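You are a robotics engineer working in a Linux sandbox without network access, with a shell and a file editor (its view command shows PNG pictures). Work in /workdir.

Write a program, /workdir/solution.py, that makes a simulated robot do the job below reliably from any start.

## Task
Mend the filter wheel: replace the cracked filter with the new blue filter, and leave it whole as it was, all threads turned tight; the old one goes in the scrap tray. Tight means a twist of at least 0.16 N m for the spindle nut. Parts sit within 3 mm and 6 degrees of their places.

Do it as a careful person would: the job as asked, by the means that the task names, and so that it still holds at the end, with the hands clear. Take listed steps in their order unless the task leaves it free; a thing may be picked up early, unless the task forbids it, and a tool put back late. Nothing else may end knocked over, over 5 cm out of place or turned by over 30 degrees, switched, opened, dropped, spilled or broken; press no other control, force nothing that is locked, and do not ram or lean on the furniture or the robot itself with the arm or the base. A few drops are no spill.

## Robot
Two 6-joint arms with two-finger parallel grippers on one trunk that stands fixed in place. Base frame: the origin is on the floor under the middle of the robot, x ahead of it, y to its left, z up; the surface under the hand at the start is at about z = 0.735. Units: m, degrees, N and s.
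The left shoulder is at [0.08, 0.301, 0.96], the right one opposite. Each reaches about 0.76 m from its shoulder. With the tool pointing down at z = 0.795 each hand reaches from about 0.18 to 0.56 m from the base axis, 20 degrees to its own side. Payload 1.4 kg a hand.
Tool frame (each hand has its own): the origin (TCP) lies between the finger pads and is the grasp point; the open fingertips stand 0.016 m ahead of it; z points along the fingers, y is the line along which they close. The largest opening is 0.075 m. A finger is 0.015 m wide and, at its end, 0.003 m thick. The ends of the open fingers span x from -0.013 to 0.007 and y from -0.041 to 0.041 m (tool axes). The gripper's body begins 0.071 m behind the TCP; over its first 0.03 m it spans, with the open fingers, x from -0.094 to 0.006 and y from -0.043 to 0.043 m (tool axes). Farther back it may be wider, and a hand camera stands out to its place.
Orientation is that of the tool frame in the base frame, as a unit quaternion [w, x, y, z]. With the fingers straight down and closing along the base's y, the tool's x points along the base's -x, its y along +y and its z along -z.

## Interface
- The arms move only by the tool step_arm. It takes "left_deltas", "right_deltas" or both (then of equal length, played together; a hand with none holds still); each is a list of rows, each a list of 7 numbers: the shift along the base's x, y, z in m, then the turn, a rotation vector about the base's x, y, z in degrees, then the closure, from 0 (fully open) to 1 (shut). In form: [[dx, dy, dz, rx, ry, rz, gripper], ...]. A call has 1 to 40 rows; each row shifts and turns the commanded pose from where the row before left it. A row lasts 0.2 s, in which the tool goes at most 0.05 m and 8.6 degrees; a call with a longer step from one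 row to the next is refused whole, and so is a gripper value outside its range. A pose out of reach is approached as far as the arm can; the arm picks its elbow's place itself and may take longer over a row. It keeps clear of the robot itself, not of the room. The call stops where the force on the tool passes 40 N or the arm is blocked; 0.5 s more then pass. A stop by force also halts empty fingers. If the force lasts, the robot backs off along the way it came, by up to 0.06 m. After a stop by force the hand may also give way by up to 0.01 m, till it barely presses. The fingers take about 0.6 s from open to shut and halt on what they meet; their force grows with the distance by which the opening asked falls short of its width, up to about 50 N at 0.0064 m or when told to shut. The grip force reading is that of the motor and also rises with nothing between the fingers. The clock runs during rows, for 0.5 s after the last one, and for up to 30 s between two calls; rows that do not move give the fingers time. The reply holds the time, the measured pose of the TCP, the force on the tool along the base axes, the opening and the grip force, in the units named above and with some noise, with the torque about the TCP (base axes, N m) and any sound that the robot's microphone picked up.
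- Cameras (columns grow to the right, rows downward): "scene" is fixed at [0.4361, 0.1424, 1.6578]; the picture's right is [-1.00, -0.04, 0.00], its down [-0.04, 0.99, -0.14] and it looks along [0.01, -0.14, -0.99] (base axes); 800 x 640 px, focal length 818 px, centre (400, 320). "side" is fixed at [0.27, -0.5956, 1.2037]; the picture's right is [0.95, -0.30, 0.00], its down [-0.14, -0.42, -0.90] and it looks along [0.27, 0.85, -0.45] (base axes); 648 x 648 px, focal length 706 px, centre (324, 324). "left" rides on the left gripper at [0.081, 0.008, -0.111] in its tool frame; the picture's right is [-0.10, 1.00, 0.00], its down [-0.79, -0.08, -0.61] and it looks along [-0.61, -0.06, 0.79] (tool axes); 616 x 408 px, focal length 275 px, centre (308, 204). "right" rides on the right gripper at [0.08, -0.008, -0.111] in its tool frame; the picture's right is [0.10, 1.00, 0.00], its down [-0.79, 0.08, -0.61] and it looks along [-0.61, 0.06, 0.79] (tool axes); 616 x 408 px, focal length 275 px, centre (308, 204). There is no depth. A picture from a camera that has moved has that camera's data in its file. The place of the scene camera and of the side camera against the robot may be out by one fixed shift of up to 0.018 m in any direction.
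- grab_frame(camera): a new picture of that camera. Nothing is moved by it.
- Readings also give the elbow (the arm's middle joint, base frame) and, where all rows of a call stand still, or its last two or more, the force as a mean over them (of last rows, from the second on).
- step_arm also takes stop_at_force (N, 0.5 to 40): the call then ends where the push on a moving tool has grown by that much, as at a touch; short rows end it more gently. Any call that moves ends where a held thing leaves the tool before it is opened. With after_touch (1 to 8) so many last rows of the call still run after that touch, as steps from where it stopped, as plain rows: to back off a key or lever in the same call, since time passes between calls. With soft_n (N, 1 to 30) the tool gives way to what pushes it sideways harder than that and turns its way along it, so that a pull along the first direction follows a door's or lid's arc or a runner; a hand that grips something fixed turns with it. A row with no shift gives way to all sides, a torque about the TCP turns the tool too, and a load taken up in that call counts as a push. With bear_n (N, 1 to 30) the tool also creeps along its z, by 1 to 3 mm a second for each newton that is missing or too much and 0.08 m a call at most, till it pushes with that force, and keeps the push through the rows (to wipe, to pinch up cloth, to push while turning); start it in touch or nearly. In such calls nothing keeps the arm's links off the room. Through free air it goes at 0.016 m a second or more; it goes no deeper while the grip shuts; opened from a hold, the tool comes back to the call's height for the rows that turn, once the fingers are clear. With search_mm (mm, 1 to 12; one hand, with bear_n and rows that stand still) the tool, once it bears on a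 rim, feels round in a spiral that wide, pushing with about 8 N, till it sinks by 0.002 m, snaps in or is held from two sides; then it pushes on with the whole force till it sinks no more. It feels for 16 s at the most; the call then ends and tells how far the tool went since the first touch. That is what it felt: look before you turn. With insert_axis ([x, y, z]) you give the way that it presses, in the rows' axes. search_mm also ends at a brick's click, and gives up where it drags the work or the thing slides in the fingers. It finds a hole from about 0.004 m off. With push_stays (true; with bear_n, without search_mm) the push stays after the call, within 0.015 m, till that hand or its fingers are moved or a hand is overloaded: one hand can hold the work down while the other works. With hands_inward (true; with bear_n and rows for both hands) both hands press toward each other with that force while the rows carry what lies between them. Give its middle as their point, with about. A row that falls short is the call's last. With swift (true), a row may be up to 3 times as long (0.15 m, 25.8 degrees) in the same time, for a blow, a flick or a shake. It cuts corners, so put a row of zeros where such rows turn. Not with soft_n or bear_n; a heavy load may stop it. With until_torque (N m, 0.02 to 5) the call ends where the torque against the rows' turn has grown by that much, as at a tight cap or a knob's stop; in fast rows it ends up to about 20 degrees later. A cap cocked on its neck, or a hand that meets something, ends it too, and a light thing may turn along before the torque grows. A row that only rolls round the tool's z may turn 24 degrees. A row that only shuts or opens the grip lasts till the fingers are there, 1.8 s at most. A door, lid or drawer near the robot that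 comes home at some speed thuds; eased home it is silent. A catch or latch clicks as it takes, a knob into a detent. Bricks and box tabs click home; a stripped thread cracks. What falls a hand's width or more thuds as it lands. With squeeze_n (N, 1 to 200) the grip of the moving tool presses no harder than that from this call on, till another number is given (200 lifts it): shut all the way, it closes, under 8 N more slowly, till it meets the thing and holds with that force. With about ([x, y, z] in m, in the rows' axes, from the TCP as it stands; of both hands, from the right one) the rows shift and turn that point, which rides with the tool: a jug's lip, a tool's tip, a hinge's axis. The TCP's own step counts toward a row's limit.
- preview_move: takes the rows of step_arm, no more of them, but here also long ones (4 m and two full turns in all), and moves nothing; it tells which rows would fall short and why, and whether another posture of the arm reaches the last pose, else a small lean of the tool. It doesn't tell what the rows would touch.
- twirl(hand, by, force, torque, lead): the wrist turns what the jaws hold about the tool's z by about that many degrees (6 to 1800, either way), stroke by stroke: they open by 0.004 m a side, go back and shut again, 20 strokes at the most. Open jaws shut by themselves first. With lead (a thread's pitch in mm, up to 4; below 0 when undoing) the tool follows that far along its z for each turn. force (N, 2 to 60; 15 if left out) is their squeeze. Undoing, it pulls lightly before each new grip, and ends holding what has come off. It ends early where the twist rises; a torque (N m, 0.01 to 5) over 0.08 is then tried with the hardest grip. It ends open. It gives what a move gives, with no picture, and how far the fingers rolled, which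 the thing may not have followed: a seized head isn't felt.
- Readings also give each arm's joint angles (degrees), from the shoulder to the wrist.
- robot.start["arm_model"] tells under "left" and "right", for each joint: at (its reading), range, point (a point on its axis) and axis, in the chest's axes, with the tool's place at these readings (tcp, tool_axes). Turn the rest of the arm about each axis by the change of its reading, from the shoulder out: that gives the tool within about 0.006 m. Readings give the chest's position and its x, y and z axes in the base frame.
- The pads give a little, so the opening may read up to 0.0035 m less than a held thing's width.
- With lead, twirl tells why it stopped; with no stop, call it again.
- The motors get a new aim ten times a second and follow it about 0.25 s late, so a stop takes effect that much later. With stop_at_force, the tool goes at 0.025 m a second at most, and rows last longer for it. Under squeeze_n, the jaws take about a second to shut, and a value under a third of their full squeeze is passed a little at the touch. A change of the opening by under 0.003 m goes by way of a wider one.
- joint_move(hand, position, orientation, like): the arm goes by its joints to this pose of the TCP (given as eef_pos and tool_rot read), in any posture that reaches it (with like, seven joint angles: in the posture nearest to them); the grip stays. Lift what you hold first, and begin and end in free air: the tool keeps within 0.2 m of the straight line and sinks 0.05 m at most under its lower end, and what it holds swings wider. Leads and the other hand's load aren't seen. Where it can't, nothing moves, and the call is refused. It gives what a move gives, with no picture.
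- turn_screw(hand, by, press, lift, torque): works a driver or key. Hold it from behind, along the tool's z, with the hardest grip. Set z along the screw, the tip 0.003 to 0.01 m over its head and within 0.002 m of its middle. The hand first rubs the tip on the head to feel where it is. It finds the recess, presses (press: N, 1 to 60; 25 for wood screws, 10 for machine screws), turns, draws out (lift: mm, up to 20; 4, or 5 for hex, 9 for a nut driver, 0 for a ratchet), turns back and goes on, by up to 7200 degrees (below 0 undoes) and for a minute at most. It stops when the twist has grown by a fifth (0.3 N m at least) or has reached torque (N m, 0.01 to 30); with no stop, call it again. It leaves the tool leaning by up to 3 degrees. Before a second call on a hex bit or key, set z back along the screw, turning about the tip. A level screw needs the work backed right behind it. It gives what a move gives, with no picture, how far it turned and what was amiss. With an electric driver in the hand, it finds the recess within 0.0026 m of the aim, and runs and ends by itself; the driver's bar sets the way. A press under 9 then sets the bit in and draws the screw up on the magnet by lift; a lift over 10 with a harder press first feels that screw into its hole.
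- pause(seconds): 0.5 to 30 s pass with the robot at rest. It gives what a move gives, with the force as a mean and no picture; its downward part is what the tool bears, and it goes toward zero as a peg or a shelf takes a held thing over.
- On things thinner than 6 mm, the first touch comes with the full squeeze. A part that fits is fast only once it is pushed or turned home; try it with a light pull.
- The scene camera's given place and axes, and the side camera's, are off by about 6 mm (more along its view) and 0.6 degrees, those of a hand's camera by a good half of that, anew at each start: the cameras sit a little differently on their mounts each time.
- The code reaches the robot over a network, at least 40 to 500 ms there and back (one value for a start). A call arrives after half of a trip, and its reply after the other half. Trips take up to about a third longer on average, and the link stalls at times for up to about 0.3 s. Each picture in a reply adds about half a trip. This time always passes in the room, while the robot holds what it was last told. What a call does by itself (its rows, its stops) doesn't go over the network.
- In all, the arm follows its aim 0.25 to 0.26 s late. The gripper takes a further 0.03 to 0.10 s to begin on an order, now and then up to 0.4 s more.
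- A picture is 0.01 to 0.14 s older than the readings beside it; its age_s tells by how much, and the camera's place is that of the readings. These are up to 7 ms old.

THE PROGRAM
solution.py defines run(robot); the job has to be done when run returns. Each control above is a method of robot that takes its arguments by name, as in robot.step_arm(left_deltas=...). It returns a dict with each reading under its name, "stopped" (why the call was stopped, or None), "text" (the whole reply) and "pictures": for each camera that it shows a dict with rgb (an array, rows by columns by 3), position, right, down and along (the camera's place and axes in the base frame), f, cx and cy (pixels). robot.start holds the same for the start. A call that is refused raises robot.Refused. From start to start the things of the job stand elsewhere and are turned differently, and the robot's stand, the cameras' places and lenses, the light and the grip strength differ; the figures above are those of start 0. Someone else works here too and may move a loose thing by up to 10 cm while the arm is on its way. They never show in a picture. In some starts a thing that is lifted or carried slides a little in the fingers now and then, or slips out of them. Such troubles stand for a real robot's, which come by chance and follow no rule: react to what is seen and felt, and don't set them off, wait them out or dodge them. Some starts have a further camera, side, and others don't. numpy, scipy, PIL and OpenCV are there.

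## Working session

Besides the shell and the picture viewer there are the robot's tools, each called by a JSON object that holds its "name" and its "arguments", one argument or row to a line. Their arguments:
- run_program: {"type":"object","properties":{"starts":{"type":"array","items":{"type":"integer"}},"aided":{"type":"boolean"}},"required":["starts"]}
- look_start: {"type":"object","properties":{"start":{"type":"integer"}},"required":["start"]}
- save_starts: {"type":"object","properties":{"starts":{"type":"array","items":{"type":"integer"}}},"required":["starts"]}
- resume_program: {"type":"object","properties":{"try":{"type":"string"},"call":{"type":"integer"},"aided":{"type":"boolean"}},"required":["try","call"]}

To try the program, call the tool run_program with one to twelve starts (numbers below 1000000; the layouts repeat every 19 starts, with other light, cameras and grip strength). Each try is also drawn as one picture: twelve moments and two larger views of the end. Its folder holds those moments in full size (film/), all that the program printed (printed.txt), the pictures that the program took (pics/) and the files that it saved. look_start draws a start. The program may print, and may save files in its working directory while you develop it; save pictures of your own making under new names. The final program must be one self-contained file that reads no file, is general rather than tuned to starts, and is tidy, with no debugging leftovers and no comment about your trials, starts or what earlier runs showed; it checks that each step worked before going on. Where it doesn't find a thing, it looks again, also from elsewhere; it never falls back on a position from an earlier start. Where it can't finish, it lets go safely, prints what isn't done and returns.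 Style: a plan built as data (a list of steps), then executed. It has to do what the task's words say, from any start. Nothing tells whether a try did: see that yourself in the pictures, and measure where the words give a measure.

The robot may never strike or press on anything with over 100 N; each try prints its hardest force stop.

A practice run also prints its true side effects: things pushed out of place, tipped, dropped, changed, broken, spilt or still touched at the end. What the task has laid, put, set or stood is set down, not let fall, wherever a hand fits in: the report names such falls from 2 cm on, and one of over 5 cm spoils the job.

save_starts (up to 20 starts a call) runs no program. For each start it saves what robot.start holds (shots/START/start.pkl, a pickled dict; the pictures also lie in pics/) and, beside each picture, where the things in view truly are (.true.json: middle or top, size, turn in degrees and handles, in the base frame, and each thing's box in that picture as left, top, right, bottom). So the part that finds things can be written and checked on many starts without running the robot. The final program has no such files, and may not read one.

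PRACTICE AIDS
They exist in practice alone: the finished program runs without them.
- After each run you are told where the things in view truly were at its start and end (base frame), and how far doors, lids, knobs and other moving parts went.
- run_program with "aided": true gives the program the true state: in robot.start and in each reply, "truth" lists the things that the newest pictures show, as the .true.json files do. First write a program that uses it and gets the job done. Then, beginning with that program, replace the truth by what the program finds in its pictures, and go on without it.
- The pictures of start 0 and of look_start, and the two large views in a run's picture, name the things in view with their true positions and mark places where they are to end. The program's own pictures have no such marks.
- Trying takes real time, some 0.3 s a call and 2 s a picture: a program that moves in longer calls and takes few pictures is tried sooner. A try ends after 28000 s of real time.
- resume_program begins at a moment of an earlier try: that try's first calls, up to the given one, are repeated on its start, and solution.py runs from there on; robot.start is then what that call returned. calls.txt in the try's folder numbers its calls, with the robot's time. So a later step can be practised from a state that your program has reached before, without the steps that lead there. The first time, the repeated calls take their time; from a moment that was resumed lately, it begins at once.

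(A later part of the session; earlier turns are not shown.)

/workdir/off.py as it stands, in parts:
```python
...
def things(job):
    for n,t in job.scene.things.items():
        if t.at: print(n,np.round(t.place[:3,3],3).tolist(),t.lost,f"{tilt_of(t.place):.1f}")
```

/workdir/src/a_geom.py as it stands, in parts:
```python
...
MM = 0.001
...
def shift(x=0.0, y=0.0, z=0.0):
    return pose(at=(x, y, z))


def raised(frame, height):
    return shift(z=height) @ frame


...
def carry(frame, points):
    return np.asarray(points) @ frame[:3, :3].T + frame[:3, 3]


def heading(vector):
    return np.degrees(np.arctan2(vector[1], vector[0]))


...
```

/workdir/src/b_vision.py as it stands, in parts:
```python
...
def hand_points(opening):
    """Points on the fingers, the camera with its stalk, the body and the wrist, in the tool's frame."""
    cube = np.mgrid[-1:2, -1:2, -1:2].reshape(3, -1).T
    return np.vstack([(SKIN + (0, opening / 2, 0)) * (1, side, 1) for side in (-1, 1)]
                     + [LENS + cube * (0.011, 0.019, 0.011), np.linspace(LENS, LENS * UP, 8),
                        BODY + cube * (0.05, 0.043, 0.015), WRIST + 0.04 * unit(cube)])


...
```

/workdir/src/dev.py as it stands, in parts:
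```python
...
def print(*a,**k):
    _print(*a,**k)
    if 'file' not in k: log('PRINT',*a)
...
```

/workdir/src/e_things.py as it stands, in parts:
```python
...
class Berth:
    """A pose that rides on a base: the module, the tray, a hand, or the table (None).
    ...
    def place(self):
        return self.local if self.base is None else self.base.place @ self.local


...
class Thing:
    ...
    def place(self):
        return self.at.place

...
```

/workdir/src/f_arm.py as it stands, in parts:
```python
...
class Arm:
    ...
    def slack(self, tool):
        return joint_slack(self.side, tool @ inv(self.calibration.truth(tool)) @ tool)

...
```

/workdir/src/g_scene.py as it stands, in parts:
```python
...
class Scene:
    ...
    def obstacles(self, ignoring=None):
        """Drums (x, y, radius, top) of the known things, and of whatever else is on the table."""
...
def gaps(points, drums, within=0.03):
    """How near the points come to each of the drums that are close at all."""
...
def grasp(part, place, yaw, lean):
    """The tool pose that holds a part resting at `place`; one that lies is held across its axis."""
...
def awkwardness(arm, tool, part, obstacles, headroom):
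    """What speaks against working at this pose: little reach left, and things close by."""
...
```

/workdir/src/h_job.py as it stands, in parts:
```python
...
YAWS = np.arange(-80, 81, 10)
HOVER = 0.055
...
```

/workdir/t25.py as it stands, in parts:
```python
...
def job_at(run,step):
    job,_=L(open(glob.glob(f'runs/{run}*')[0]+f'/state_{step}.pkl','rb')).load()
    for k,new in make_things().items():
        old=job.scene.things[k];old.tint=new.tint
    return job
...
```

```bash
cd /workdir; sed -n 310,405p src/h_job.py; cat t25.py; cat src/f_arm.py
```

```text
        self.let_go(arm, part, berth)

    def line_up(self, arm, part, berth, level):
        """Steer the held part by the hand's camera to a level over its seat."""
        misses = 0
        for _ in range(7):
            view = self.scene.observe(arm)
            if not (self.mind_grip(arm, part, view) and view.sure):
                misses += 1
                if misses > 2:
                    raise Mishap(f"the {part.name} or its seat does not show as it should")
            goal = self.over(part, berth, level)
            above = arm.place[2, 3] - goal[2, 3]
            if apart(goal, arm.place) < 0.6 * MM and above < 2.5 * MM:
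                return
            arm.move(raised(goal, above / 3 if above > 6 * MM else 0), 0.005)

    def square_up(self, arm, part, berth):
        """Turn the held part, where it is, the way that its seat is turned."""
        for _ in range(4):
            self.mind_grip(arm, part, self.scene.observe(arm))
            square = pose(berth.place[:3, :3], part.place[:3, 3])
            if angle_between(square, part.place) < 0.5:
                return
            arm.move(square @ inv(part.at.local))

    def sink(self, arm, part, berth):
        """Lower the held part, jiggling it where it catches; tells whether it reached its seat.
        A jiggle would tip the rings under the cover, so that is squared up just over them instead."""
        level = OVER_RINGS if part.wide else -5 * MM
        for _ in range(5):
            if (arm.feel(level - height_over(part, berth), stride=2.3 * MM)
                    or height_over(part, berth) < max(level, 0) + 1.8 * MM
                    or not arm.jiggle(levelled(part.place, TABLE))):
                break
        if part.wide and height_over(part, berth) < 2 * OVER_RINGS:
            self.square_up(arm, part, berth)
            arm.feel(-5 * MM - height_over(part, berth), stride=2.3 * MM)
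        shows = self.mind_grip(arm, part, self.scene.observe(arm), may_have_slid=False)
        return shows and height_over(part, berth) < SEATED

    def insert(self, arm, part, berth):
        """Lower the held part into or onto its seat in the module; later tries aim a little off."""
        level = (part.lead_in + 3.5) * MM
        self.travel(arm, self.over(part, berth, level + 0.025))
        outward = turn(UP * (yaw_of(arm.place) - heading(berth.place[:3, 0])))[:, 0]
        for distance, angle in NUDGES:
            trial = Berth(berth.base, berth.local @ pose(turn(UP * angle), outward * distance))
            self.line_up(arm, part, trial, level)
            if self.sink(arm, part, trial):
                return self.let_go(arm, part, berth)
            arm.move(raised(arm.place, level + 0.015 - height_over(part, berth)), 0.004)
        raise Mishap(f"the {part.name} does not go onto its seat")

    def transfer(self, part, berths, choice):
        arm = part.base if isinstance(part.base, Arm) else self.pick(part, *choice)
        berth = self.best_turn(arm, part, berths)
        (self.insert if berth.base is self.scene.module else self.set_down)(arm, part, berth)
        self.check(arm, part)

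    def routes(self, part, berths):
        """Ways to these berths as (cost, first berth, grip): with one grip, then by way of a spot
        where the part is set down and gripped anew."""
        for berth in berths:
            cost, grip = self.choose(part, part.at, berth)
            yield cost, berth, grip
        for spot in islice(self.spots(part, HANDOVER), 5):
            cost, grip = self.choose(part, part.at, spot)
            if cost < TOLERABLE:
                yield cost + 20 + min(self.choose(part, spot, berth)[0] for berth in berths), spot, grip

    def bring(self, part, berths):
        """Take a part to one of these berths: by the first route that is clear, else by the least tight."""
        if not berths:
            raise Mishap(f"there is no room for the {part.name}")
        if isinstance(part.base, Arm):
            return self.transfer(part, berths, None)
        for _ in range(4):
            least, stop, grip = TOLERABLE, None, None
            for route in self.routes(part, berths):
                least, stop, grip = min((least, stop, grip), route, key=lambda option: option[0])
                if least < CLASH:
                    break
            if stop is None:
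                self.rake(part)
                continue
            self.transfer(part, [stop], grip)
            if any(stop is berth for berth in berths):
                return
        raise Mishap(f"no grip takes the {part.name} to its place")

    # ---- parts out of reach

    def sweeps(self, arm, cover, part):
        """Ways to sweep a part nearer with the cover held on edge: the hand's path, and where the part ends."""
        edge = carry(cover.at.local, rim(cover.radius, 4, spacing=4)[0])
from lib import *
class Count: pass
class L(pickle.Unpickler):
    def persistent_load(s,p): return None if p[0]!='cls' else globals()[p[1]]
def job_at(run,step):
    job,_=L(open(glob.glob(f'runs/{run}*')[0]+f'/state_{step}.pkl','rb')).load()
    for k,new in make_things().items():
        old=job.scene.things[k];old.tint=new.tint
    return job
def chart(job,label=''):
    sc=job.scene;B=sc.bare.reshape(GRID.shape[1:]);V=sc.viewed.reshape(B.shape);im=np.dstack([60+100*V+95*B]*3).astype(np.uint8)
    im=cv2.resize(im[::-1,::-1],None,fx=4,fy=4,interpolation=cv2.INTER_NEAREST)
    for t in sc.things.values():
        if t.at and not t.lost: x,y=t.place[:2,3];cv2.circle(im,(int((.675-y)*400),int((.915-x)*400)),int(t.radius*.4),(0,0,255),1)
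    cv2.putText(im,label,(4,18),0,.6,(0,255,255),2);return im
if __name__=='__main__':
    cv2.imwrite('v/a.png',montage([chart(job_at(*a.split(':')),a) for a in sys.argv[1:]],3))


# ---------------------------------------------------------------- cameras and arms

class Mishap(Exception):
    """A step went wrong in a way that another attempt may mend."""


class FixedCamera:
    def __init__(self, robot, name):
        self.robot, self.name, self.camera = robot, name, None

    @property
    def aligned(self):
        return self.camera is not None

    def faces(self, view, place):
        return True

    def look(self):
        return View(self.robot.grab_frame(camera=self.name)["pictures"][self.name], self.camera)

    def align(self, view, fit, place):
        self.camera = view.camera = place @ inv(fit.place) @ view.camera


class Arm:
    """One arm with its hand and camera. All poses are true ones, not readings."""

    def __init__(self, robot, side):
        self.robot, self.side = robot, side
        self.calibration = Calibration(side)
        self.mount = None
        self.closure = 0.0
        self.load = None
        self.home = pose(tool_turn(0, 0), (0.27, 0.42 if side == "left" else -0.42, 0.98))
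        self.note(robot.start)

    def note(self, reply):
        w, x, y, z = reply[self.side + "_tool_rot"]
        self.reading = pose(Rotation.from_quat([x, y, z, w]).as_matrix(), reply[self.side + "_eef_pos"])
        self.opening = reply[self.side + "_grip_width"]
        self.twist = reply[self.side + "_wrist_torque"][2]
        self.stopped = reply.get("stopped")

    @property
    def place(self):
        return self.calibration.truth(self.reading)

    @property
    def aligned(self):
        return len(self.calibration.sightings) >= 3

    def slack(self, tool):
        return joint_slack(self.side, tool @ inv(self.calibration.truth(tool)) @ tool)

    def within_reach(self, tool):
        """This pose, leaning further out if the arm needs that to get there with ease."""
        across = np.cross(unit((tool[:3, 3] - ARM_FOOT[self.side]) * (1, 1, 0)), UP)
        options = (pose(turn(across * more) @ tool[:3, :3], tool[:3, 3]) for more in range(0, 45, 3))
        return max(options, key=lambda option: min(self.slack(option), 10))

    def send(self, rows, **options):
        rows = [[float(value) for value in (*row, self.closure)] for row in rows]
        self.note(self.robot.step_arm(**{self.side + "_deltas": rows}, **options))
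        if self.load and self.opening < (self.load.grip.width - 7) * MM:
            part, self.load = self.load, None
            part.put_at(part.place)
            part.lost = part.fallen = True
            raise Mishap(f"the {part.name} slipped out of the fingers")

    def follow(self, poses, **options):
        """Change the command by as much as these poses differ from one to the next."""
        readings = [self.calibration.reading(place) for place in poses]
        self.send([(*(b[:3, 3] - a[:3, 3]), *turn_of(b[:3, :3] @ a[:3, :3].T))
                   for a, b in zip(readings, readings[1:])], **options)

    def move(self, goal, pace=0.025, **options):
        """Go straight to a pose, `pace` metres a row."""
        start = self.place
        rows = max(norm(goal[:3, 3] - start[:3, 3]) / pace, angle_between(goal, start) / 7)
        self.follow([start] + between(start, goal, min(int(rows) + 1, 40)), **options)
        if self.stopped:
            raise Mishap(f"the {self.side} arm was stopped: {self.stopped}")

    def circle(self, axis, degrees, pitch=0.0, pace=7.5, **options):
        """Turn about an upright axis, `pace` degrees a row, following a thread of this pitch."""
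        start = self.place
        self.follow([raised(axis @ spun(angle) @ inv(axis) @ start, pitch * angle / 360)
                     for angle in np.linspace(0, degrees, 1 + int(np.ceil(abs(degrees) / pace)))], **options)

    def feel(self, distance, stride=2 * MM, limit=2.2 * MM):
        """Go straight up (or down, if negative) in short strides, as long as the hand keeps up.
        Takes back what it fell behind by, and tells whether it got all the way."""
        count = int(np.ceil(abs(distance) / stride))
        stride, aim, lag = distance / count, self.place, 0.0
        for _ in range(count):
            before = self.place[2, 3]
            self.follow([aim, raised(aim, stride)])
            aim = raised(aim, stride)
            lag = max(0.0, 0.9 * lag + abs(stride) - np.sign(stride) * (self.place[2, 3] - before))
            if lag > limit or self.stopped:
                self.follow([aim, raised(aim, -np.sign(stride) * lag)])
                return False
        return True

    def jiggle(self, axis, press=2.5 * MM, sway=2.4 * MM):
        """Press down lightly while swaying and twisting about an axis; tells whether the hand sank."""
        start = self.place
        path = [pose(at=turn(UP * angle / 8) @ (sway * np.sin(np.radians(angle)), 0, -press))
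                @ axis @ spun(2.5 * np.sin(np.radians(angle / 2))) @ inv(axis) @ start
                for angle in np.linspace(0, 1440, 39)]
        self.follow([start] + path)
        sunk = start[2, 3] - self.place[2, 3]
        self.follow([start, raised(start, max(0, press - sunk))])
        return sunk > 0.55 * press

    def jaws(self, opening, **options):
        self.closure = float(np.clip(1 - opening / FULL_OPENING, 0, 1))
        self.send([np.zeros(6)], **options)

    def picture(self):
        return self.robot.grab_frame(camera=self.side)["pictures"][self.side]

    def find_camera(self):
        """Learn how the camera sits on the hand, from the fingers in its picture."""
        shots = []
        for opening in (0.03, 0.075):
            self.jaws(opening)
            shots.append((self.picture(), self.opening))
        self.mount = find_mount(self.side, shots)
        return self.mount is not None

    def faces(self, view, place):
        """Whether a place is seen well: from close by, or from high up and not at the picture's margin."""
        central = abs(view.project(place[:3, 3] + 0.03 * UP) - view.centre) < (125, 170)
        return apart(self.place, place) < 0.07 or central.all() and self.place[2, 3] > TABLE + 0.14

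    def look(self):
        view = View(self.picture(), self.place @ self.mount)
        mask_fingers(view, self.place, self.opening)
        return view

    def align(self, view, fit, place):
        """Learn from a landmark that stands at `place` but was seen as `fit`."""
        spread = np.kron(np.eye(2), place[:3, :3])
        spread[3:, :3] = np.radians(np.cross(place[:3, :3].T, self.place[:3, 3] - place[:3, 3]).T)
        self.calibration.learn(self.reading, place @ inv(fit.place) @ self.place, 2 * spread @ fit.doubt @ spread.T)
        view.camera = self.place @ self.mount
```

```bash
cd /workdir; cat src/e_things.py; cat src/d_shapes.py; cat build.sh; ls runs | tail -30
```

```text
# ---------------------------------------------------------------- the things, and finding them

@dataclass
class Berth:
    """A pose that rides on a base: the module, the tray, a hand, or the table (None).
    In a `keyed` one, a part that is not round has to keep to its heading."""
    base: object
    local: np.ndarray
    keyed: bool = False

    @property
    def place(self):
        return self.local if self.base is None else self.base.place @ self.local


@dataclass
class Grip:
    """How a part is held: the fingertips' height over its foot, the opening on the way to it,
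    the width that it reads (all mm), and the squeeze (N)."""
    tips: float
    opening: float
    width: float
    squeeze: float


@dataclass(eq=False)
class Posture:
    """A way to rest. A part's place is always the upright frame on its footprint, and `rest` is its
    own frame in that one. `waist`: how high the pads hold it if it has tumbled (mm)."""
    shape: Shape
    rest: np.ndarray
    period: float = 0
    waist: float = None


@dataclass(eq=False)
class Thing:
    """Sizes in mm. `period`: the turn after which it looks the same again, 0 if it is round.
    `seat`: its height in the module. `lead_in`: how far over the seat it meets its guide.
    `glass`: the least and the most colour that its glass shows. `right_way_up`: the test of a
    picture for a part whose outline is much the same on its head."""
    name: str
    shape: Shape
    radius: float
    height: float
    tint: object
    period: float = 0
    grip: Grip = None
    seat: float = 0
    lead_in: float = 0
    glass: tuple = None
    right_way_up: object = None
    at: Berth = None
    lost: bool = True
    fallen: bool = False

    def __post_init__(self):
        self.postures = [Posture(self.shape, np.eye(4), self.period)]
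        self.rest_in(self.postures[0])

    def may_tumble(self, all_round, waist, reversible=False):
        """Add the postures on its side, with its top along x, and on its head."""
        lying = shift(-waist * MM, 0, self.radius * MM) @ pose(turn((0, 90, 0)))
        bulk = drum(self.radius, 0, 2 * self.radius)
        self.postures.append(Posture(Tumbled(all_round, lying, bulk), lying, 180, self.radius))
        if not reversible:
            inverted, bulk = pose(turn((0, 180, 0)), UP * self.height * MM), drum(self.radius, 0, self.height)
            self.postures.append(Posture(Tumbled(all_round, inverted, bulk), inverted, 0, 10.5))

    def rest_in(self, posture):
        self.posture, self.shape, self.body, self.period = posture, posture.shape, posture.shape, posture.period

    @property
    def upright(self):
        return self.posture is self.postures[0]

    @property
    def lying(self):
        return not self.upright and self.period > 0

    @property
    def wide(self):
        """Whether it may come to rest leaning on something."""
        return bool(self.grip) and self.radius > 50

    @property
    def place(self):
        return self.at.place

    @property
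    def base(self):
        return self.at and self.at.base

    def put_at(self, place, base=None):
        self.at = Berth(base, place if base is None else inv(base.place) @ place)
        self.lost = False

    def mask(self, view):
        return self.tint(*np.moveaxis(view.colours, 2, 0)) & ~view.table


def coloured(wanted, tolerance):
    return lambda hue, saturation, value: (abs(wrap(hue - wanted)) < tolerance) & (saturation > 0.28)


def shaded(darkest, brightest):
    return lambda hue, saturation, value: ((darkest < value) & (value < brightest)
                                           & (saturation * value < 0.25))


def make_things():
    blue, filter_grip = coloured(220, 25), Grip(8.5, 34, 23.6, 24)
    things = {thing.name: thing for thing in (
        Thing("module", SHUT_MODULE, 88, 62, shaded(0, 9), 180),
        Thing("scrap tray", TRAY, 48, 25, coloured(0, 14), 180),
        Thing("new filter", FILTER, 12.5, 18, blue, 0, filter_grip, 32, 5, (0.2, 1), grooved),
        Thing("cracked filter", FILTER, 12.5, 18, blue, 0, filter_grip, 32, 5, (0, 0.3)),
        Thing("baffle ring", RING, 16, 17, shaded(0, 0.45), 0, Grip(3, 40, 30.6, 24), 43, 7, None, wide_below),
        Thing("wheel cover", COVER, 64, 20, shaded(0.3, 9), 60, Grip(7, 55, 36.7, 25), 56, 47),
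        Thing("belt pulley", PULLEY, 22.5, 14, coloured(24, 14), 0, Grip(3.5, 62, 43.0, 24), 76, 27),
        Thing("spindle nut", NUT, 13, 18, shaded(0.35, 9), 0, Grip(3, 40, 24.7, 30), 96, 7))}
    things["new filter"].may_tumble(FILTER_ALL_ROUND, 11)
    things["cracked filter"].may_tumble(FILTER_ALL_ROUND, 11, reversible=True)
    things["baffle ring"].may_tumble(RING_ALL_ROUND, 10.5)
    things["belt pulley"].may_tumble(PULLEY_ALL_ROUND, 10.5, reversible=True)
    things["spindle nut"].may_tumble(NUT_ALL_ROUND, 12.5)
    return things


def tint_share(view, thing, feet):
    """How much of the thing's colour shows where it would stand, for each of these feet."""
    mask = thing.mask(view)
    return np.mean([view.coverage(mask, feet + UP * high * thing.height * MM, wide * thing.radius * MM)
                    for wide, high in ((0.4, 0.5), (0.9, 0.15), (0.8, 0.9))], 0)


def looks_like(view, thing, place):
    """Whether the thing's colours show at this place. Glass, which may glare, is judged only in a new place."""
    anew = thing.glass and (thing.at is None or apart(place, thing.place) > 0.02)
    glass = glass_colour(view, carry(place, UP * thing.height * MM)) if anew else None
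    return (tint_share(view, thing, place[None, :3, 3])[0] > 0.25
            and (glass is None or thing.glass[0] <= glass <= thing.glass[1]))


def likely_spots(view, thing, count=4):
    """Spots with the thing's colour on them and bare table round them, the likeliest first."""
    radius = thing.radius * MM
    around = view.coverage(view.table, BENCH, 1.4 * radius + 0.02)
    score = tint_share(view, thing, BENCH) * np.minimum(around + 0.5, 2.5 * around).clip(0, 1)
    for _ in range(count):
        if score.max() < 0.25:
            return
        near = norm(BENCH - BENCH[score.argmax()], axis=1) < 1.5 * radius + CELL
        yield np.average(BENCH[near], 0, np.maximum(score[near] - 0.8 * score.max(), 0))
        score[near] = 0


def find_near(view, shape, place, spread, others):
    """Fit a shape that is a few millimetres from `place` at most; None if it is not there."""
    fits = [track(view, shape, place, spread, others, (4, 3, 2, 2), start)
            for start in comb(view, shape, place, 6 * MM, others=others) + [place]]
    best = max(fits, key=lambda fit: fit.share)
    return best if best.share > 0.55 and best.count > 30 else None


def search(view, thing, spread, others=(), accept=lambda fit: True):
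    """Fit a thing that stands on the table: near its last place first, then anywhere."""
    def guesses():
        span, half = 0.011 + 0.3 * thing.radius * MM, thing.period / 2
        facing = np.eye(4)
        if thing.at:
            facing = levelled(thing.place, TABLE) if thing.lost else thing.place
            yield 0.72, facing
            for height in (0, -8 * MM, 8 * MM) if half else (0,):
                for place in comb(view, thing.shape, raised(facing, height), span, (0, -4, 4) if half else (0,), others):
                    yield 0.5 if thing.grip and not thing.lost else 0.62, place
        for spot in likely_spots(view, thing):
            yaws = np.arange(-half, half, 4) if half else (0,)
            for place in comb(view, thing.shape, pose(facing[:3, :3], spot), span, yaws, others)[:4]:
                yield 0.62, place

    for least, guess in guesses():
        fit = track(view, thing.shape, guess, spread, others)
        for enough, height in ((0.8, spread[5]), (least, spread[5] + 3 * MM)):
            if 0.35 < fit.share <= enough:
                fit = track(view, thing.shape, guess, (*spread[:5], height), others, (8, 6, 5, 4, 3, 2, 2), fit.place)
        if fit.share > least and fit.count > 12 + thing.radius and accept(fit) and looks_like(view, thing, fit.place):
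            return fit
    return None


def hunt(view, part, perches, span, others):
    """Guesses (posture, place) at a fallen part near any of these poses: the likeliest few of each posture."""
    perches = perches[tint_share(view, part, perches[:, :3, 3]) > 0.1]
    for posture in part.postures[:2 if part.right_way_up else 3]:
        yaws = range(0, 360, 15) if posture.waist and posture.period else range(0, posture.period or 1, 4)
        found = [slide(view, posture.shape, perch @ spun(yaw), span, others) for perch in perches for yaw in yaws]
        for score, place in sorted(found, key=lambda pair: -pair[0])[:3 + len(perches) // 3 + len(yaws) // 6]:
            if score:
                yield posture, place


def grooved(view, place):
    """Whether a filter shows the thin dark ring that marks its upper face."""
    rings = np.multiply.outer(np.arange(8, 11.6, 0.25) * MM, circle(1, 0, spacing=0.17)[0])
    level = view.brightness(carry(place, UP * 18 * MM) + rings)
    return np.median((np.minimum(level[:-8], level[8:]) - level[4:-4]).max(0)) > 0.02


def wide_below(view, place):
    """Whether the table shows through a baffle ring as far back as it does with the wide end down."""
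    back = unit((place[:3, 3] - view.eye) * (1, 1, 0))
    floor, wall = view.brightness(place[:3, 3] + np.multiply.outer(MM * np.array([range(9, 13), range(15, 19)]), back))
    return floor.mean() > wall.mean() + 0.03


def glass_colour(view, centre):
    """Strength of the colour seen through a small level disc; None if the picture lacks it."""
    pixels = view.project(centre + np.vstack([circle(radius * MM, 0)[0] for radius in (1.5, 3, 4)]))
    if not view.shows(pixels).all():
        return None
    hue, saturation, _ = view.sample(pixels[None], view.colours, fast=True)[0].T
    return abs((saturation * np.exp(1j * np.radians(hue))).mean())


# ---------------------------------------------------------------- shapes of the parts
# Each shape stands on its own origin; sizes are in millimetres.

def rim(radius, z, only=0, at=(0, 0), spacing=2.0):
    return circle(radius * MM, z * MM, only, np.multiply(at, MM), spacing * MM)


def drum(radius, foot, top, at=(0, 0)):
    return tuple(MM * np.array([*at, radius, foot, top]))


def oblong(half_x, half_y, z, only, cut=0.0):
    """The four edges of a level rectangle, each `cut` short of the corners."""
    corners = MM * np.array([(half_x * x, half_y * y, z) for x, y in CORNERS])
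    return [segment(a + unit(b - a) * cut * MM, b - unit(b - a) * cut * MM, 30, only)
            for a, b in zip(np.roll(corners, 1, 0), corners)]


def fence(half_x, half_y, radius, top):
    """A row of drums along a rectangle."""
    return [drum(radius, 0, top, point[:2] / MM) for point in joined(oblong(half_x, half_y, 0, 0))[0]]


def ring_shape(z=0.0, at=(0, 0), spacing=2.0):
    return Shape([rim(15.65, z, NEAR, at, spacing), rim(15.75, z + 13, FAR, at, spacing),
                  rim(12.4, z + 17, BACK, at, spacing)],
                 [drum(15.75, z, z + 13, at), drum(12.9, z + 13, z + 17.4, at)],
                 [drum(15.75, z + 1, z + 12, at)])


def open_module(vacant):
    """The module without its cover, and without the filter and ring of one slot."""
    collars = [drum(13.5, 32, 36, at) for at in SLOTS]
    wheel = PLATE + Shape([rim(9.75, 55.4)], [drum(9.7, 32, 55.4), drum(3, 55.4, 103)] + collars,
                          walls=[drum(6, 55.4, 103)])
    return sum((ring_shape(43, at, 2.5) for slot, at in enumerate(SLOTS) if slot != vacant), wheel)


PITCH, THREAD = 1 * MM, 6 * MM
CORNERS = [(-1, -1), (1, -1), (1, 1), (-1, 1)]
SLOTS = [45 * turn(UP * angle)[:2, 0] for angle in range(30, 360, 60)]
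PLATE = Shape(oblong(79.8, 79.8, 20.5, FAR) + oblong(79.25, 79.25, 1.9, NEAR) + [rim(66, 31.5)]
              + [rim(3.8, 23.4, 0, (69.07 * x, 69.07 * y)) for x, y in CORNERS],
              [drum(66, 26, 31.5)], walls=fence(70, 70, 10, 23))
SHUT_MODULE = PLATE + Shape([rim(64.05, 59.9, FAR)] + [rim(13.37, 60, 0, at, 3) for at in SLOTS],
                            [drum(64, 55, 59.9), drum(19.5, 60, 76), drum(23, 76, 90), drum(14, 90, 115)]
                            + [drum(17, 32, 56, at) for at in SLOTS])
NUT = Shape([rim(12.1, 18.3, spacing=1.5), rim(13.05, 7.3, NEAR, spacing=1.5), rim(3.4, 18.3)],
            [drum(12.1, 7, 18.3)], [drum(13.2, 8, 16)])
PULLEY = Shape([rim(22.2, 14), rim(22.25, 0.3, NEAR), rim(3.5, 14)], [drum(22.2, 0.3, 14)],
               [drum(22.6, 1, 13)])
COVER = Shape([rim(64, 4), rim(19, 19.75), rim(18.85, 4, NEAR), rim(3.6, 20)]
              + [rim(13.37, 4, 0, at, 2.5) for at in SLOTS],
              [drum(18.85, 4, 19.75), drum(64, 0, 4)], [drum(18.85, 5, 19)])
RING = ring_shape()
FILTER = Shape([rim(11.8, 0, NEAR, spacing=1.5), rim(12.05, 17.2, FAR, spacing=1.5),
                rim(10.9, 18, NEAR, spacing=1.5)], [drum(12, 0, 17.2)], [drum(12.2, 1, 14)])
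NUT_ALL_ROUND = Shape([rim(12.7, 17.6), rim(13.05, 7.05), rim(8.05, 0), rim(3.3, 17.6), rim(3.3, 0)],
                      [drum(12.5, 7, 17.6), drum(8, 0, 8)], [drum(13, 8, 16), drum(8, 0, 5.3)])
PULLEY_ALL_ROUND = Shape([rim(22.2, 14), rim(22.2, 0), rim(3.5, 14), rim(3.5, 0)], [drum(22.2, 0, 14)], PULLEY.flanks)
RING_ALL_ROUND = Shape([rim(15.65, 0), rim(15.75, 13), rim(12.4, 17)], RING.drums, RING.flanks)
FILTER_ALL_ROUND = Shape([rim(11.8, 0), rim(12.05, 17.2)], FILTER.drums, FILTER.flanks)
TRAY = Shape(oblong(55, 41.2, 25, FAR, 8) + oblong(54, 41.2, 1, NEAR, 8), [], walls=fence(53, 39, 2.5, 25))
# sh build.sh final | sh build.sh [RESUME python expr] [UNTIL] [extra file]
cat src/[a-z]_*.py > solution.py
if [ "$1" != final ]; then cat src/dev.py >> solution.py; echo "RESUME=${1:-None};UNTIL=${2:-None}" >> solution.py; [ -n "$3" ] && cat $3 >> solution.py; fi
python3 -m py_compile solution.py
038_start202
038_start203
038_start204
038_start205
038_start206
038_start207
038_start208
038_start209
038_start210
038_start211
039_start201
039_start202
040_start201
041_start201
042_start201
042_start202
042_start3
042_start8
043_start202
043_start212
043_start213
043_start214
043_start215
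043_start216
043_start217
043_start218
043_start220
043_start221
043_start222
043_start239
```

```bash
cd /workdir; sed -n 292,311p src/h_job.py; cat > t26.py <<'E'
from t25 import *
import lib
np.set_printoptions(precision=3,suppress=True,linewidth=150)
for r in ('043_start220','043_start239','039_start201'):
    job=job_at(r,6); sc=job.scene; part=sc.things['cracked filter']; tray=sc.tray
    print(r,'tray',tray.place[:3,3],heading(tray.place[:3,0]),'module',sc.module.place[:3,3], 'part',part.place[:3,3])
    obst=sc.obstacles(part)
    for side in ('left','right'):
      arm=job.arms[side]
      print(side,'sightings',len(arm.calibration.sightings))
      for dx,dy in ((0,0),(-.03,0),(.03,0),(0,-.018),(0,.018),(-.03,-.018),(-.03,.018),(.03,.018),(.03,-.018)):
        b=Berth(tray,shift(dx,dy,0.004))
        best=(np.inf,)
        for lean in (33,37,41,45,48,51,55,59,63):
            for yaw in YAWS:
                tool=grasp(part,b.place,yaw,lean)
                c=awkwardness(arm,tool,part,obst,HOVER)
                if c<best[0]:
                    pts=carry(tool,np.vstack([hand_points(g*MM) for g in (part.grip.opening,part.grip.width)]))
                    best=(round(c,1),lean,yaw,round(arm.slack(tool),1),round(arm.slack(raised(tool,HOVER)),1),[round(gaps(pts,d).min(initial=1)/MM,1) for d in obst])
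        print('  ',dx,dy,b.place[:2,3],best)
E
sh build.sh; python3 t26.py; cat lib.py | head -40
```

```text
        self.travel(arm, self.over(part, berth, 0.045))
        self.mind_grip(arm, part, self.scene.observe(arm))
        if berth.base is self.scene.tray:
            expected = berth.place
            self.check(arm, berth.base)
            if apart(berth.place, expected) > 0.02:
                raise Mishap("the scrap tray has moved")
            berth = Berth(berth.base, inv(berth.base.place) @ pose(expected[:3, :3], berth.place[:3, 3]))
        arm.move(self.over(part, berth, 0.028), 0.008)
        for _ in range(5):
            before = height_over(part, berth)
            if arm.feel(-0.02 - before, 2.3 * MM, 4.5 * MM if 4 * MM < before < 0.024 else 2.2 * MM):
                raise Mishap(f"the {part.name} met nothing to stand on")
            if height_over(part, berth) < 2 * MM or height_over(part, berth) > before - 1.5 * MM and before < 0.024:
                break
        if height_over(part, berth) > 0.012:
            self.scene.bare &= norm(BENCH - berth.place[:3, 3], axis=1) > 0.03
            raise Mishap(f"something is in the way under the {part.name}")
        self.let_go(arm, part, berth)

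043_start220 tray [ 0.702 -0.04   0.735] -78.82570995400154 module [0.523 0.057 0.735] part [0.479 0.067 0.767]
left sightings 77
   0 0 [ 0.702 -0.04 ] (np.float64(484.0), 63, np.int64(-10), np.float64(1.4), np.float64(3.0), [np.float64(-9.7), np.float64(1000.0)])
   -0.03 0 [ 0.696 -0.01 ] (np.float64(412.3), 63, np.int64(-50), np.float64(6.9), np.float64(7.9), [np.float64(-8.0), np.float64(1000.0)])
   0.03 0 [ 0.708 -0.069] (inf,)
   0 -0.018 [ 0.684 -0.043] (np.float64(398.0), 63, np.int64(0), np.float64(1.1), np.float64(2.6), [np.float64(-7.6), np.float64(1000.0)])
   0 0.018 [ 0.72  -0.036] (inf,)
   -0.03 -0.018 [ 0.678 -0.014] (np.float64(467.2), 63, np.int64(10), np.float64(3.4), np.float64(4.4), [np.float64(-9.3), np.float64(1000.0)])
   -0.03 0.018 [ 0.714 -0.007] (np.float64(454.3), 63, np.int64(-40), np.float64(5.0), np.float64(6.3), [np.float64(-9.0), np.float64(1000.0)])
   0.03 0.018 [ 0.725 -0.066] (inf,)
   0.03 -0.018 [ 0.69  -0.073] (np.float64(443.2), 63, np.int64(-20), np.float64(1.4), np.float64(3.1), [np.float64(-8.7), np.float64(1000.0)])
right sightings 0
   0 0 [ 0.702 -0.04 ] (np.float64(3.3), 59, np.int64(10), np.float64(10.7), np.float64(11.0), [np.float64(6.1), np.float64(1000.0)])
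   -0.03 0 [ 0.696 -0.01 ] (np.float64(8.8), 59, np.int64(40), np.float64(7.5), np.float64(7.9), [np.float64(2.2), np.float64(1000.0)])
   0.03 0 [ 0.708 -0.069] (np.float64(10.4), 63, np.int64(0), np.float64(13.3), np.float64(14.0), [np.float64(0.9), np.float64(1000.0)])
   0 -0.018 [ 0.684 -0.043] (np.float64(10.0), 51, np.int64(10), np.float64(8.2), np.float64(7.5), [np.float64(1.5), np.float64(1000.0)])
   0 0.018 [ 0.72  -0.036] (np.float64(2.0), 63, np.int64(20), np.float64(9.6), np.float64(10.5), [np.float64(7.5), np.float64(1000.0)])
   -0.03 -0.018 [ 0.678 -0.014] (np.float64(12.5), 55, np.int64(20), np.float64(11.6), np.float64(11.5), [np.float64(-0.2), np.float64(1000.0)])
   -0.03 0.018 [ 0.714 -0.007] (np.float64(10.0), 63, np.int64(30), np.float64(6.9), np.float64(8.0), [np.float64(1.5), np.float64(1000.0)])
   0.03 0.018 [ 0.725 -0.066] (np.float64(11.9), 63, np.int64(0), np.float64(7.5), np.float64(8.4), [np.float64(0.9), np.float64(1000.0)])
   0.03 -0.018 [ 0.69  -0.073] (np.float64(11.9), 55, np.int64(0), np.float64(12.2), np.float64(12.0), [np.float64(-0.2), np.float64(1000.0)])
043_start239 tray [ 0.711 -0.045  0.735] -78.21138628070499 module [0.53  0.052 0.735] part [0.486 0.062 0.767]
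left sightings 76
   0 0 [ 0.711 -0.045] (np.float64(489.5), 63, np.int64(-10), np.float64(0.5), np.float64(2.2), [np.float64(-9.9), np.float64(1000.0)])
   -0.03 0 [ 0.704 -0.015] (np.float64(424.2), 59, np.int64(-50), np.float64(1.3), np.float64(2.0), [np.float64(-8.2), np.float64(1000.0)])
   0.03 0 [ 0.717 -0.074] (inf,)
   0 -0.018 [ 0.693 -0.048] (np.float64(429.7), 63, np.int64(0), np.float64(0.2), np.float64(1.8), [np.float64(-8.4), np.float64(1000.0)])
   0 0.018 [ 0.728 -0.041] (inf,)
   -0.03 -0.018 [ 0.687 -0.019] (np.float64(423.3), 63, np.int64(10), np.float64(2.7), np.float64(3.7), [np.float64(-8.2), np.float64(1000.0)])
   -0.03 0.018 [ 0.722 -0.011] (np.float64(439.2), 63, np.int64(-40), np.float64(4.3), np.float64(5.7), [np.float64(-8.6), np.float64(1000.0)])
   0.03 0.018 [ 0.734 -0.07 ] (inf,)
   0.03 -0.018 [ 0.699 -0.078] (np.float64(470.4), 63, np.int64(-20), np.float64(0.3), np.float64(2.2), [np.float64(-9.4), np.float64(1000.0)])
right sightings 0
   0 0 [ 0.711 -0.045] (np.float64(4.0), 59, np.int64(10), np.float64(8.6), np.float64(9.0), [np.float64(5.8), np.float64(1000.0)])
   -0.03 0 [ 0.704 -0.015] (np.float64(9.3), 63, np.int64(30), np.float64(11.1), np.float64(12.0), [np.float64(1.3), np.float64(1000.0)])
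   0.03 0 [ 0.717 -0.074] (np.float64(10.6), 63, np.int64(0), np.float64(11.4), np.float64(12.2), [np.float64(0.9), np.float64(1000.0)])
   0 -0.018 [ 0.693 -0.048] (np.float64(10.7), 51, np.int64(10), np.float64(5.9), np.float64(5.1), [np.float64(1.2), np.float64(1000.0)])
   0 0.018 [ 0.728 -0.041] (np.float64(2.2), 63, np.int64(20), np.float64(7.2), np.float64(8.2), [np.float64(9.5), np.float64(58.2)])
   -0.03 -0.018 [ 0.687 -0.019] (np.float64(13.1), 55, np.int64(20), np.float64(9.8), np.float64(9.7), [np.float64(-0.2), np.float64(1000.0)])
   -0.03 0.018 [ 0.722 -0.011] (np.float64(125.5), 63, np.int64(20), np.float64(4.7), np.float64(5.9), [np.float64(-0.4), np.float64(1000.0)])
   0.03 0.018 [ 0.734 -0.07 ] (np.float64(121.4), 63, np.int64(0), np.float64(4.8), np.float64(5.8), [np.float64(0.9), np.float64(35.5)])
   0.03 -0.018 [ 0.699 -0.078] (np.float64(12.4), 55, np.int64(0), np.float64(10.2), np.float64(10.0), [np.float64(-0.2), np.float64(1000.0)])
039_start201 tray [ 0.699 -0.039  0.735] -78.93899968473136 module [0.519 0.058 0.735] part [0.475 0.068 0.767]
left sightings 73
   0 0 [ 0.699 -0.039] (np.float64(451.0), 63, np.int64(-10), np.float64(1.8), np.float64(3.2), [np.float64(-8.9), np.float64(1000.0)])
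   -0.03 0 [ 0.693 -0.01 ] (np.float64(441.5), 59, np.int64(-50), np.float64(2.8), np.float64(3.3), [np.float64(-8.7), np.float64(1000.0)])
   0.03 0 [ 0.705 -0.069] (inf,)
   0 -0.018 [ 0.681 -0.043] (np.float64(396.9), 63, np.int64(0), np.float64(1.4), np.float64(2.6), [np.float64(-7.5), np.float64(1000.0)])
   0 0.018 [ 0.717 -0.036] (inf,)
   -0.03 -0.018 [ 0.676 -0.013] (np.float64(406.6), 63, np.int64(10), np.float64(3.5), np.float64(4.3), [np.float64(-7.8), np.float64(1000.0)])
   -0.03 0.018 [ 0.711 -0.006] (np.float64(481.7), 63, np.int64(-40), np.float64(5.3), np.float64(6.5), [np.float64(-9.7), np.float64(1000.0)])
   0.03 0.018 [ 0.723 -0.065] (inf,)
   0.03 -0.018 [ 0.687 -0.072] (np.float64(488.3), 63, np.int64(-20), np.float64(1.8), np.float64(3.3), [np.float64(-9.8), np.float64(1000.0)])
right sightings 0
   0 0 [ 0.699 -0.039] (np.float64(3.1), 59, np.int64(10), np.float64(11.4), np.float64(11.7), [np.float64(6.2), np.float64(1000.0)])
   -0.03 0 [ 0.693 -0.01 ] (np.float64(8.0), 59, np.int64(40), np.float64(8.4), np.float64(8.8), [np.float64(2.6), np.float64(1000.0)])
   0.03 0 [ 0.705 -0.069] (np.float64(10.3), 63, np.int64(0), np.float64(14.0), np.float64(14.7), [np.float64(0.9), np.float64(1000.0)])
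   0 -0.018 [ 0.681 -0.043] (np.float64(9.7), 48, np.int64(20), np.float64(6.4), np.float64(5.2), [np.float64(2.0), np.float64(1000.0)])
   0 0.018 [ 0.717 -0.036] (np.float64(1.6), 63, np.int64(20), np.float64(10.4), np.float64(11.2), [np.float64(8.4), np.float64(1000.0)])
   -0.03 -0.018 [ 0.676 -0.013] (np.float64(12.4), 55, np.int64(20), np.float64(12.2), np.float64(12.1), [np.float64(-0.2), np.float64(1000.0)])
   -0.03 0.018 [ 0.711 -0.006] (np.float64(8.2), 63, np.int64(40), np.float64(5.3), np.float64(6.4), [np.float64(2.5), np.float64(1000.0)])
   0.03 0.018 [ 0.723 -0.065] (np.float64(11.7), 63, np.int64(0), np.float64(8.4), np.float64(9.2), [np.float64(0.9), np.float64(1000.0)])
   0.03 -0.018 [ 0.687 -0.072] (np.float64(11.7), 55, np.int64(0), np.float64(12.9), np.float64(12.7), [np.float64(-0.2), np.float64(1000.0)])
import pickle,glob,sys,os
for _f in sorted(glob.glob('/workdir/src/[a-z]_*.py')): exec(open(_f).read())
from mont import montage
np.set_printoptions(precision=2,suppress=True,linewidth=200)
def shots(run): return pickle.load(open(sorted(glob.glob('/workdir/runs/'+run+'*'))[0]+'/shots.pkl','rb'))
def view_of(s):
    g=s['given'];c=s['centre']+.5
    rgb=s['rgb'] if isinstance(s['rgb'],np.ndarray) else cv2.imdecode(np.frombuffer(s['rgb'],np.uint8),1)
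    v=View(dict(right=g[:3,0],down=g[:3,1],along=g[:3,2],position=g[:3,3],rgb=rgb,f=s['f'],cx=c[0],cy=c[1]),s['camera']);v.fingers=s['fingers'] if isinstance(s['fingers'],np.ndarray) else cv2.imdecode(np.frombuffer(s['fingers'],np.uint8),0);v.tool=s.get('tool');return v
def draw(v,sets,box=None,z=3,label=''):
    x0,y0,x1,y1=box or (0,0,*v.rgb.shape[1::-1]);x0,y0=max(0,int(x0)),max(0,int(y0))
    i=v.rgb[y0:int(y1),x0:int(x1),::-1];i=(255*(i/255.)**0.7).astype(np.uint8);i=cv2.resize(i,None,fx=z,fy=z,interpolation=cv2.INTER_CUBIC)
    for P,col in zip(sets,[(0,255,0),(0,255,255),(255,0,255),(0,0,255)]*9):
        for u in P: cv2.circle(i,tuple(np.round((u-[x0,y0]+.5)*z-.5).astype(int).tolist()),1,col,-1)
    cv2.putText(i,label,(4,18),0,.6,(0,255,255),2);return i
def adjust(build,P,prior,obs,rounds=(3,3,2,2,2,2),verbose=True):
    """P: dict mm; prior: dict sigma mm (default 1); obs: list of dict(v,place,spread,others,kind)"""
    names=list(P);P0=dict(P);P=dict(P)
    for o in obs:o['guess']=o['place'].copy()
    for reach in rounds:
        H=np.diag([prior.get(n,1.)**-2. for n in names]);g=H@np.array([P[n]-P0[n] for n in names])
        for o in obs:
            v=o['v'];mk=lambda Q:build({k:x*MM for k,x in Q.items()},o.get('kind'))
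            sh=mk(P);f=track(v,sh,o['guess'],o['spread'],o.get('others',()),reaches=(reach,reach,2),start=o['place']);o['place']=pl=f.place;o['fit']=f;o['shape']=sh
            pts,tg,seen=sh.seen(v,pl,o.get('others',()));pts,tg=pts[seen],tg[seen];eye=carry(inv(pl),v.eye)
            U=v.project(carry(pl,pts));N=v.normals(carry(pl,pts),tg@pl[:3,:3].T);off,st=v.edges(U,N,reach)
            w=np.clip((st-3)/12,0,1)/(1+(off/(.2*reach))**2)/.4**2
            A=[]
            for n in names:
                q=mk({**P,n:P[n]+1e-4}).contour(eye)[0]
                A.append(((v.project(carry(pl,q[seen]))-U)*N).sum(1)/1e-4 if len(q)==len(seen) else 0*off)
            A=np.array(A).T
            B=np.array([((v.project(carry(nudged(pl,p),pts))-U)*N).sum(1)/p.sum() for p in np.diag([1e-3]*3+[1e-6]*3)]).T
            BB=inv(B.T@(w[:,None]*B)+np.diag(np.array(o['spread'],float)**-2));AB=A.T@(w[:,None]*B)
            H+=A.T@(w[:,None]*A)-AB@BB@AB.T;g+=A.T@(w*-off)
        d=-np.linalg.solve(H,g)
        if verbose>1: print(d)
        for n,x in zip(names,d):P[n]+=x
    if verbose:
        print(' '.join(f"{n}={P[n]:.2f}({s:.2f})" for n,s in zip(names,np.sqrt(np.diag(inv(H))))));print('shares',np.array([o['fit'].share for o in obs]))
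```

```bash
cd /workdir; ls runs/043_start220 runs/043_start220/film; ls shots | head -50; ls runs/039_start201 runs/039_start201/film
```

```text
runs/043_start220:
calls.txt
film
film.png
log.txt
pics
printed.txt
shots.pkl
solution.py
state_0.pkl
state_1.pkl
state_2.pkl
state_3.pkl
state_4.pkl
state_5.pkl
state_6.pkl

runs/043_start220/film:
00_0s.png
01_19s.png
02_55s.png
03_82s.png
04_106s.png
05_155s.png
06_197s.png
07_275s.png
08_343s.png
09_424s.png
10_610s.png
11_675s.png
0
1
10
11
12
13
14
15
16
17
18
19
2
24
28
3
4
43
47
5
6
62
7
8
9
runs/039_start201:
calls.txt
film
film.png
log.txt
pics
printed.txt
shots.pkl
solution.py
state_0.pkl
state_1.pkl
state_10.pkl
state_11.pkl
state_2.pkl
state_3.pkl
state_4.pkl
state_5.pkl
state_6.pkl
state_7.pkl
state_8.pkl
state_9.pkl

runs/039_start201/film:
00_0s.png
01_30s.png
02_71s.png
03_128s.png
04_187s.png
05_262s.png
06_365s.png
07_509s.png
08_664s.png
09_825s.png
10_967s.png
11_1111s.png
```

```bash
cd /workdir; cat src/a_geom.py; grep -n "def hand_points" -B14 -A22 src/b_vision.py; cat shots/11/pics/*scene*.true.json | head -c 3000
```

```text
from dataclasses import dataclass
from functools import cached_property
from itertools import islice, product

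import cv2
import numpy as np
from scipy.optimize import linprog
from scipy.spatial.transform import Rotation

inv = np.linalg.inv
norm = np.linalg.norm
MM = 0.001
UP = np.array([0.0, 0.0, 1.0])
TABLE = 0.735
CELL = 0.01
GRID = np.mgrid[0.12:0.92:CELL, -0.56:0.68:CELL]
BENCH = np.c_[GRID.reshape(2, -1).T, np.full(GRID[0].size, TABLE)]


# ---------------------------------------------------------------- poses

def pose(rot=None, at=(0, 0, 0)):
    matrix = np.eye(4)
    if rot is not None:
        matrix[:3, :3] = rot
    matrix[:3, 3] = at
    return matrix


def turn(vector):
    """Rotation matrix of a rotation vector in degrees."""
    return Rotation.from_rotvec(np.array(vector, float), degrees=True).as_matrix()


def turn_of(rot):
    return Rotation.from_matrix(rot).as_rotvec(degrees=True)


def spun(degrees):
    return pose(turn(UP * degrees))


def shift(x=0.0, y=0.0, z=0.0):
    return pose(at=(x, y, z))


def raised(frame, height):
    return shift(z=height) @ frame


def levelled(frame, z):
    """The same spot and heading, upright at height z."""
    return pose(turn(UP * heading(frame[:3, 0])), (*frame[:2, 3], z))


def between(start, end, count):
    """`count` evenly spaced poses that lead from `start` to `end`."""
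    spin, way = turn_of(end[:3, :3] @ start[:3, :3].T), end[:3, 3] - start[:3, 3]
    return [pose(turn(spin * share) @ start[:3, :3], start[:3, 3] + way * share)
            for share in np.arange(1, count + 1) / count]


def apart(one, other):
    """Level distance between two poses."""
    return norm(one[:2, 3] - other[:2, 3])


def angle_between(one, other):
    return norm(turn_of(one[:3, :3] @ other[:3, :3].T))


def tilt_of(frame):
    return np.degrees(np.arccos(np.clip(frame[2, 2], -1, 1)))


def carry(frame, points):
    return np.asarray(points) @ frame[:3, :3].T + frame[:3, 3]


def heading(vector):
    return np.degrees(np.arctan2(vector[1], vector[0]))


def wrap(degrees, period=360.0):
    return (degrees + period / 2) % period - period / 2


def unit(vectors):
    return vectors / np.maximum(norm(vectors, axis=-1, keepdims=True), 1e-12)


def tool_turn(yaw, lean):
    """Fingers down, leaning out by `lean` towards the heading `yaw`."""
    return turn(UP * yaw) @ turn([0, -lean, 0]) @ np.diag([-1.0, 1.0, -1.0])


def yaw_of(tool):
    return heading(np.cross(tool[:3, 1], UP))


275-
276-
277-def finger_skin():
278-    """Points all over one shut finger, about 3 mm apart."""
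279-    corners = np.vstack([FINGER, MM * np.array([[-85, 2, -60], [7, 0, -60], [-60, 15, -60]])])
280-    shares = np.array([(a, b, 40 - a - b) for a in range(41) for b in range(41 - a)]) / 40
281-    faces = ((1, 2, 3), (1, 3, 4), (0, 1, 4), (0, 4, 5), (0, 5, 8), (0, 6, 8), (0, 1, 2), (0, 2, 7), (0, 6, 7))
282-    points = np.vstack([FINGER] + [shares @ corners[list(face)] for face in faces])
283-    return points[np.unique(np.floor(points / (3.5 * MM)), axis=0, return_index=True)[1]]
284-
285-
286-SKIN = finger_skin()
287-
288-
289:def hand_points(opening):
290-    """Points on the fingers, the camera with its stalk, the body and the wrist, in the tool's frame."""
291-    cube = np.mgrid[-1:2, -1:2, -1:2].reshape(3, -1).T
292-    return np.vstack([(SKIN + (0, opening / 2, 0)) * (1, side, 1) for side in (-1, 1)]
293-                     + [LENS + cube * (0.011, 0.019, 0.011), np.linspace(LENS, LENS * UP, 8),
294-                        BODY + cube * (0.05, 0.043, 0.015), WRIST + 0.04 * unit(cube)])
295-
296-
297-def mask_fingers(view, tool, opening):
298-    height, width = view.fingers.shape
299-    lowest = height
300-    for side in (-1, 1):
301-        corners = view.project(carry(tool, finger_corners(side, opening)))
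302-        lowest = min(lowest, corners[0, 1] - 3)
303-        feet = [(corners[-1, 0] + side * 70, corners[-1, 1] + 60), (corners[0, 0], height)]
304-        cv2.fillPoly(view.fingers, [np.int32(np.round(np.vstack([corners, feet])))], 1)
305-    view.fingers[int(lowest):, width // 6:-width // 8] = 1
306-    view.fingers = cv2.dilate(view.fingers, np.ones((5, 5), np.uint8))
307-
308-
309-def find_mount(side, shots):
310-    """The camera's true place on the hand, from (picture, opening) pairs; None if unclear."""
311-    nominal = MOUNT[side]
{"time_s": 0.0, "things": [{"name": "filter module", "centre": [0.511, 0.062, 0.786], "size": [0.16, 0.16, 0.103], "yaw": -103.0, "tilt": 0, "foot_top_z": [0.735, 0.838], "box": [349, 376, 541, 548]}, {"name": "blue filter", "centre": [0.552, -0.119, 0.744], "size": [0.025, 0.025, 0.018], "yaw": -127.0, "tilt": 0, "foot_top_z": [0.735, 0.753], "box": [463, 330, 483, 352]}, {"name": "baffle ring", "centre": [0.468, 0.072, 0.786], "size": [0.032, 0.032, 0.017], "yaw": -103.0, "tilt": 0, "foot_top_z": [0.778, 0.795], "box": [469, 445, 493, 474]}, {"name": "teal filter", "centre": [0.481, 0.029, 0.776], "size": [0.025, 0.025, 0.018], "yaw": -103.0, "tilt": 0, "foot_top_z": [0.767, 0.785], "box": [476, 418, 492, 427]}, {"name": "baffle ring", "centre": [0.481, 0.029, 0.786], "size": [0.032, 0.032, 0.017], "yaw": -103.0, "tilt": 0, "foot_top_z": [0.778, 0.795], "box": [473, 412, 496, 430]}, {"name": "green filter", "centre": [0.525, 0.019, 0.776], "size": [0.025, 0.025, 0.018], "yaw": -103.0, "tilt": 0, "foot_top_z": [0.767, 0.785]}, {"name": "baffle ring", "centre": [0.525, 0.019, 0.786], "size": [0.032, 0.032, 0.017], "yaw": -103.0, "tilt": 0, "foot_top_z": [0.778, 0.795], "box": [441, 392, 464, 404]}, {"name": "yellow filter", "centre":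 [0.555, 0.052, 0.776], "size": [0.025, 0.025, 0.018], "yaw": -103.0, "tilt": 0, "foot_top_z": [0.767, 0.785], "box": [408, 409, 424, 418]}, {"name": "baffle ring", "centre": [0.555, 0.052, 0.786], "size": [0.032, 0.032, 0.017], "yaw": -103.0, "tilt": 0, "foot_top_z": [0.778, 0.795], "box": [405, 403, 428, 421]}, {"name": "red filter", "centre": [0.542, 0.095, 0.776], "size": [0.025, 0.025, 0.018], "yaw": -103.0, "tilt": 0, "foot_top_z": [0.767, 0.785], "box": [402, 441, 419, 451]}, {"name": "baffle ring", "centre": [0.542, 0.095, 0.786], "size": [0.032, 0.032, 0.017], "yaw": -103.0, "tilt": 0, "foot_top_z": [0.778, 0.795], "box": [397, 435, 423, 459]}, {"name": "purple filter", "centre": [0.498, 0.105, 0.776], "size": [0.025, 0.025, 0.018], "yaw": -103.0, "tilt": 0, "foot_top_z": [0.767, 0.785], "box": [435, 463, 452, 488]}, {"name": "baffle ring", "centre": [0.498, 0.105, 0.786], "size": [0.032, 0.032, 0.017], "yaw": -103.0, "tilt": 0, "foot_top_z": [0.778, 0.795], "box": [431, 457, 456, 487]}, {"name": "wheel cover", "centre": [0.511, 0.062, 0.801], "size": [0.128, 0.126, 0.02], "yaw": -103.0, "tilt": 0, "foot_top_z": [0.791, 0.811], "box": [391, 386, 506, 484]}, {"name": "belt pulley", "centre": [0.511, 0.062, 0.818], "size": [0.044, 0.044, 0.014], "yaw": -103.0, "tilt": 0, "foot_top_z": [0.811, 0.825], "box": [428, 402, 470, 440]}, {"name": "spindle nut", "centre": [0.511, 0.062, 0.834], "size": [0.026, 0.026, 0.018], "yaw": -103.0, "tilt": 0, "foot_top_z": [0.825, 0.843], "box": [438, 396, 463, 422]}]}
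```

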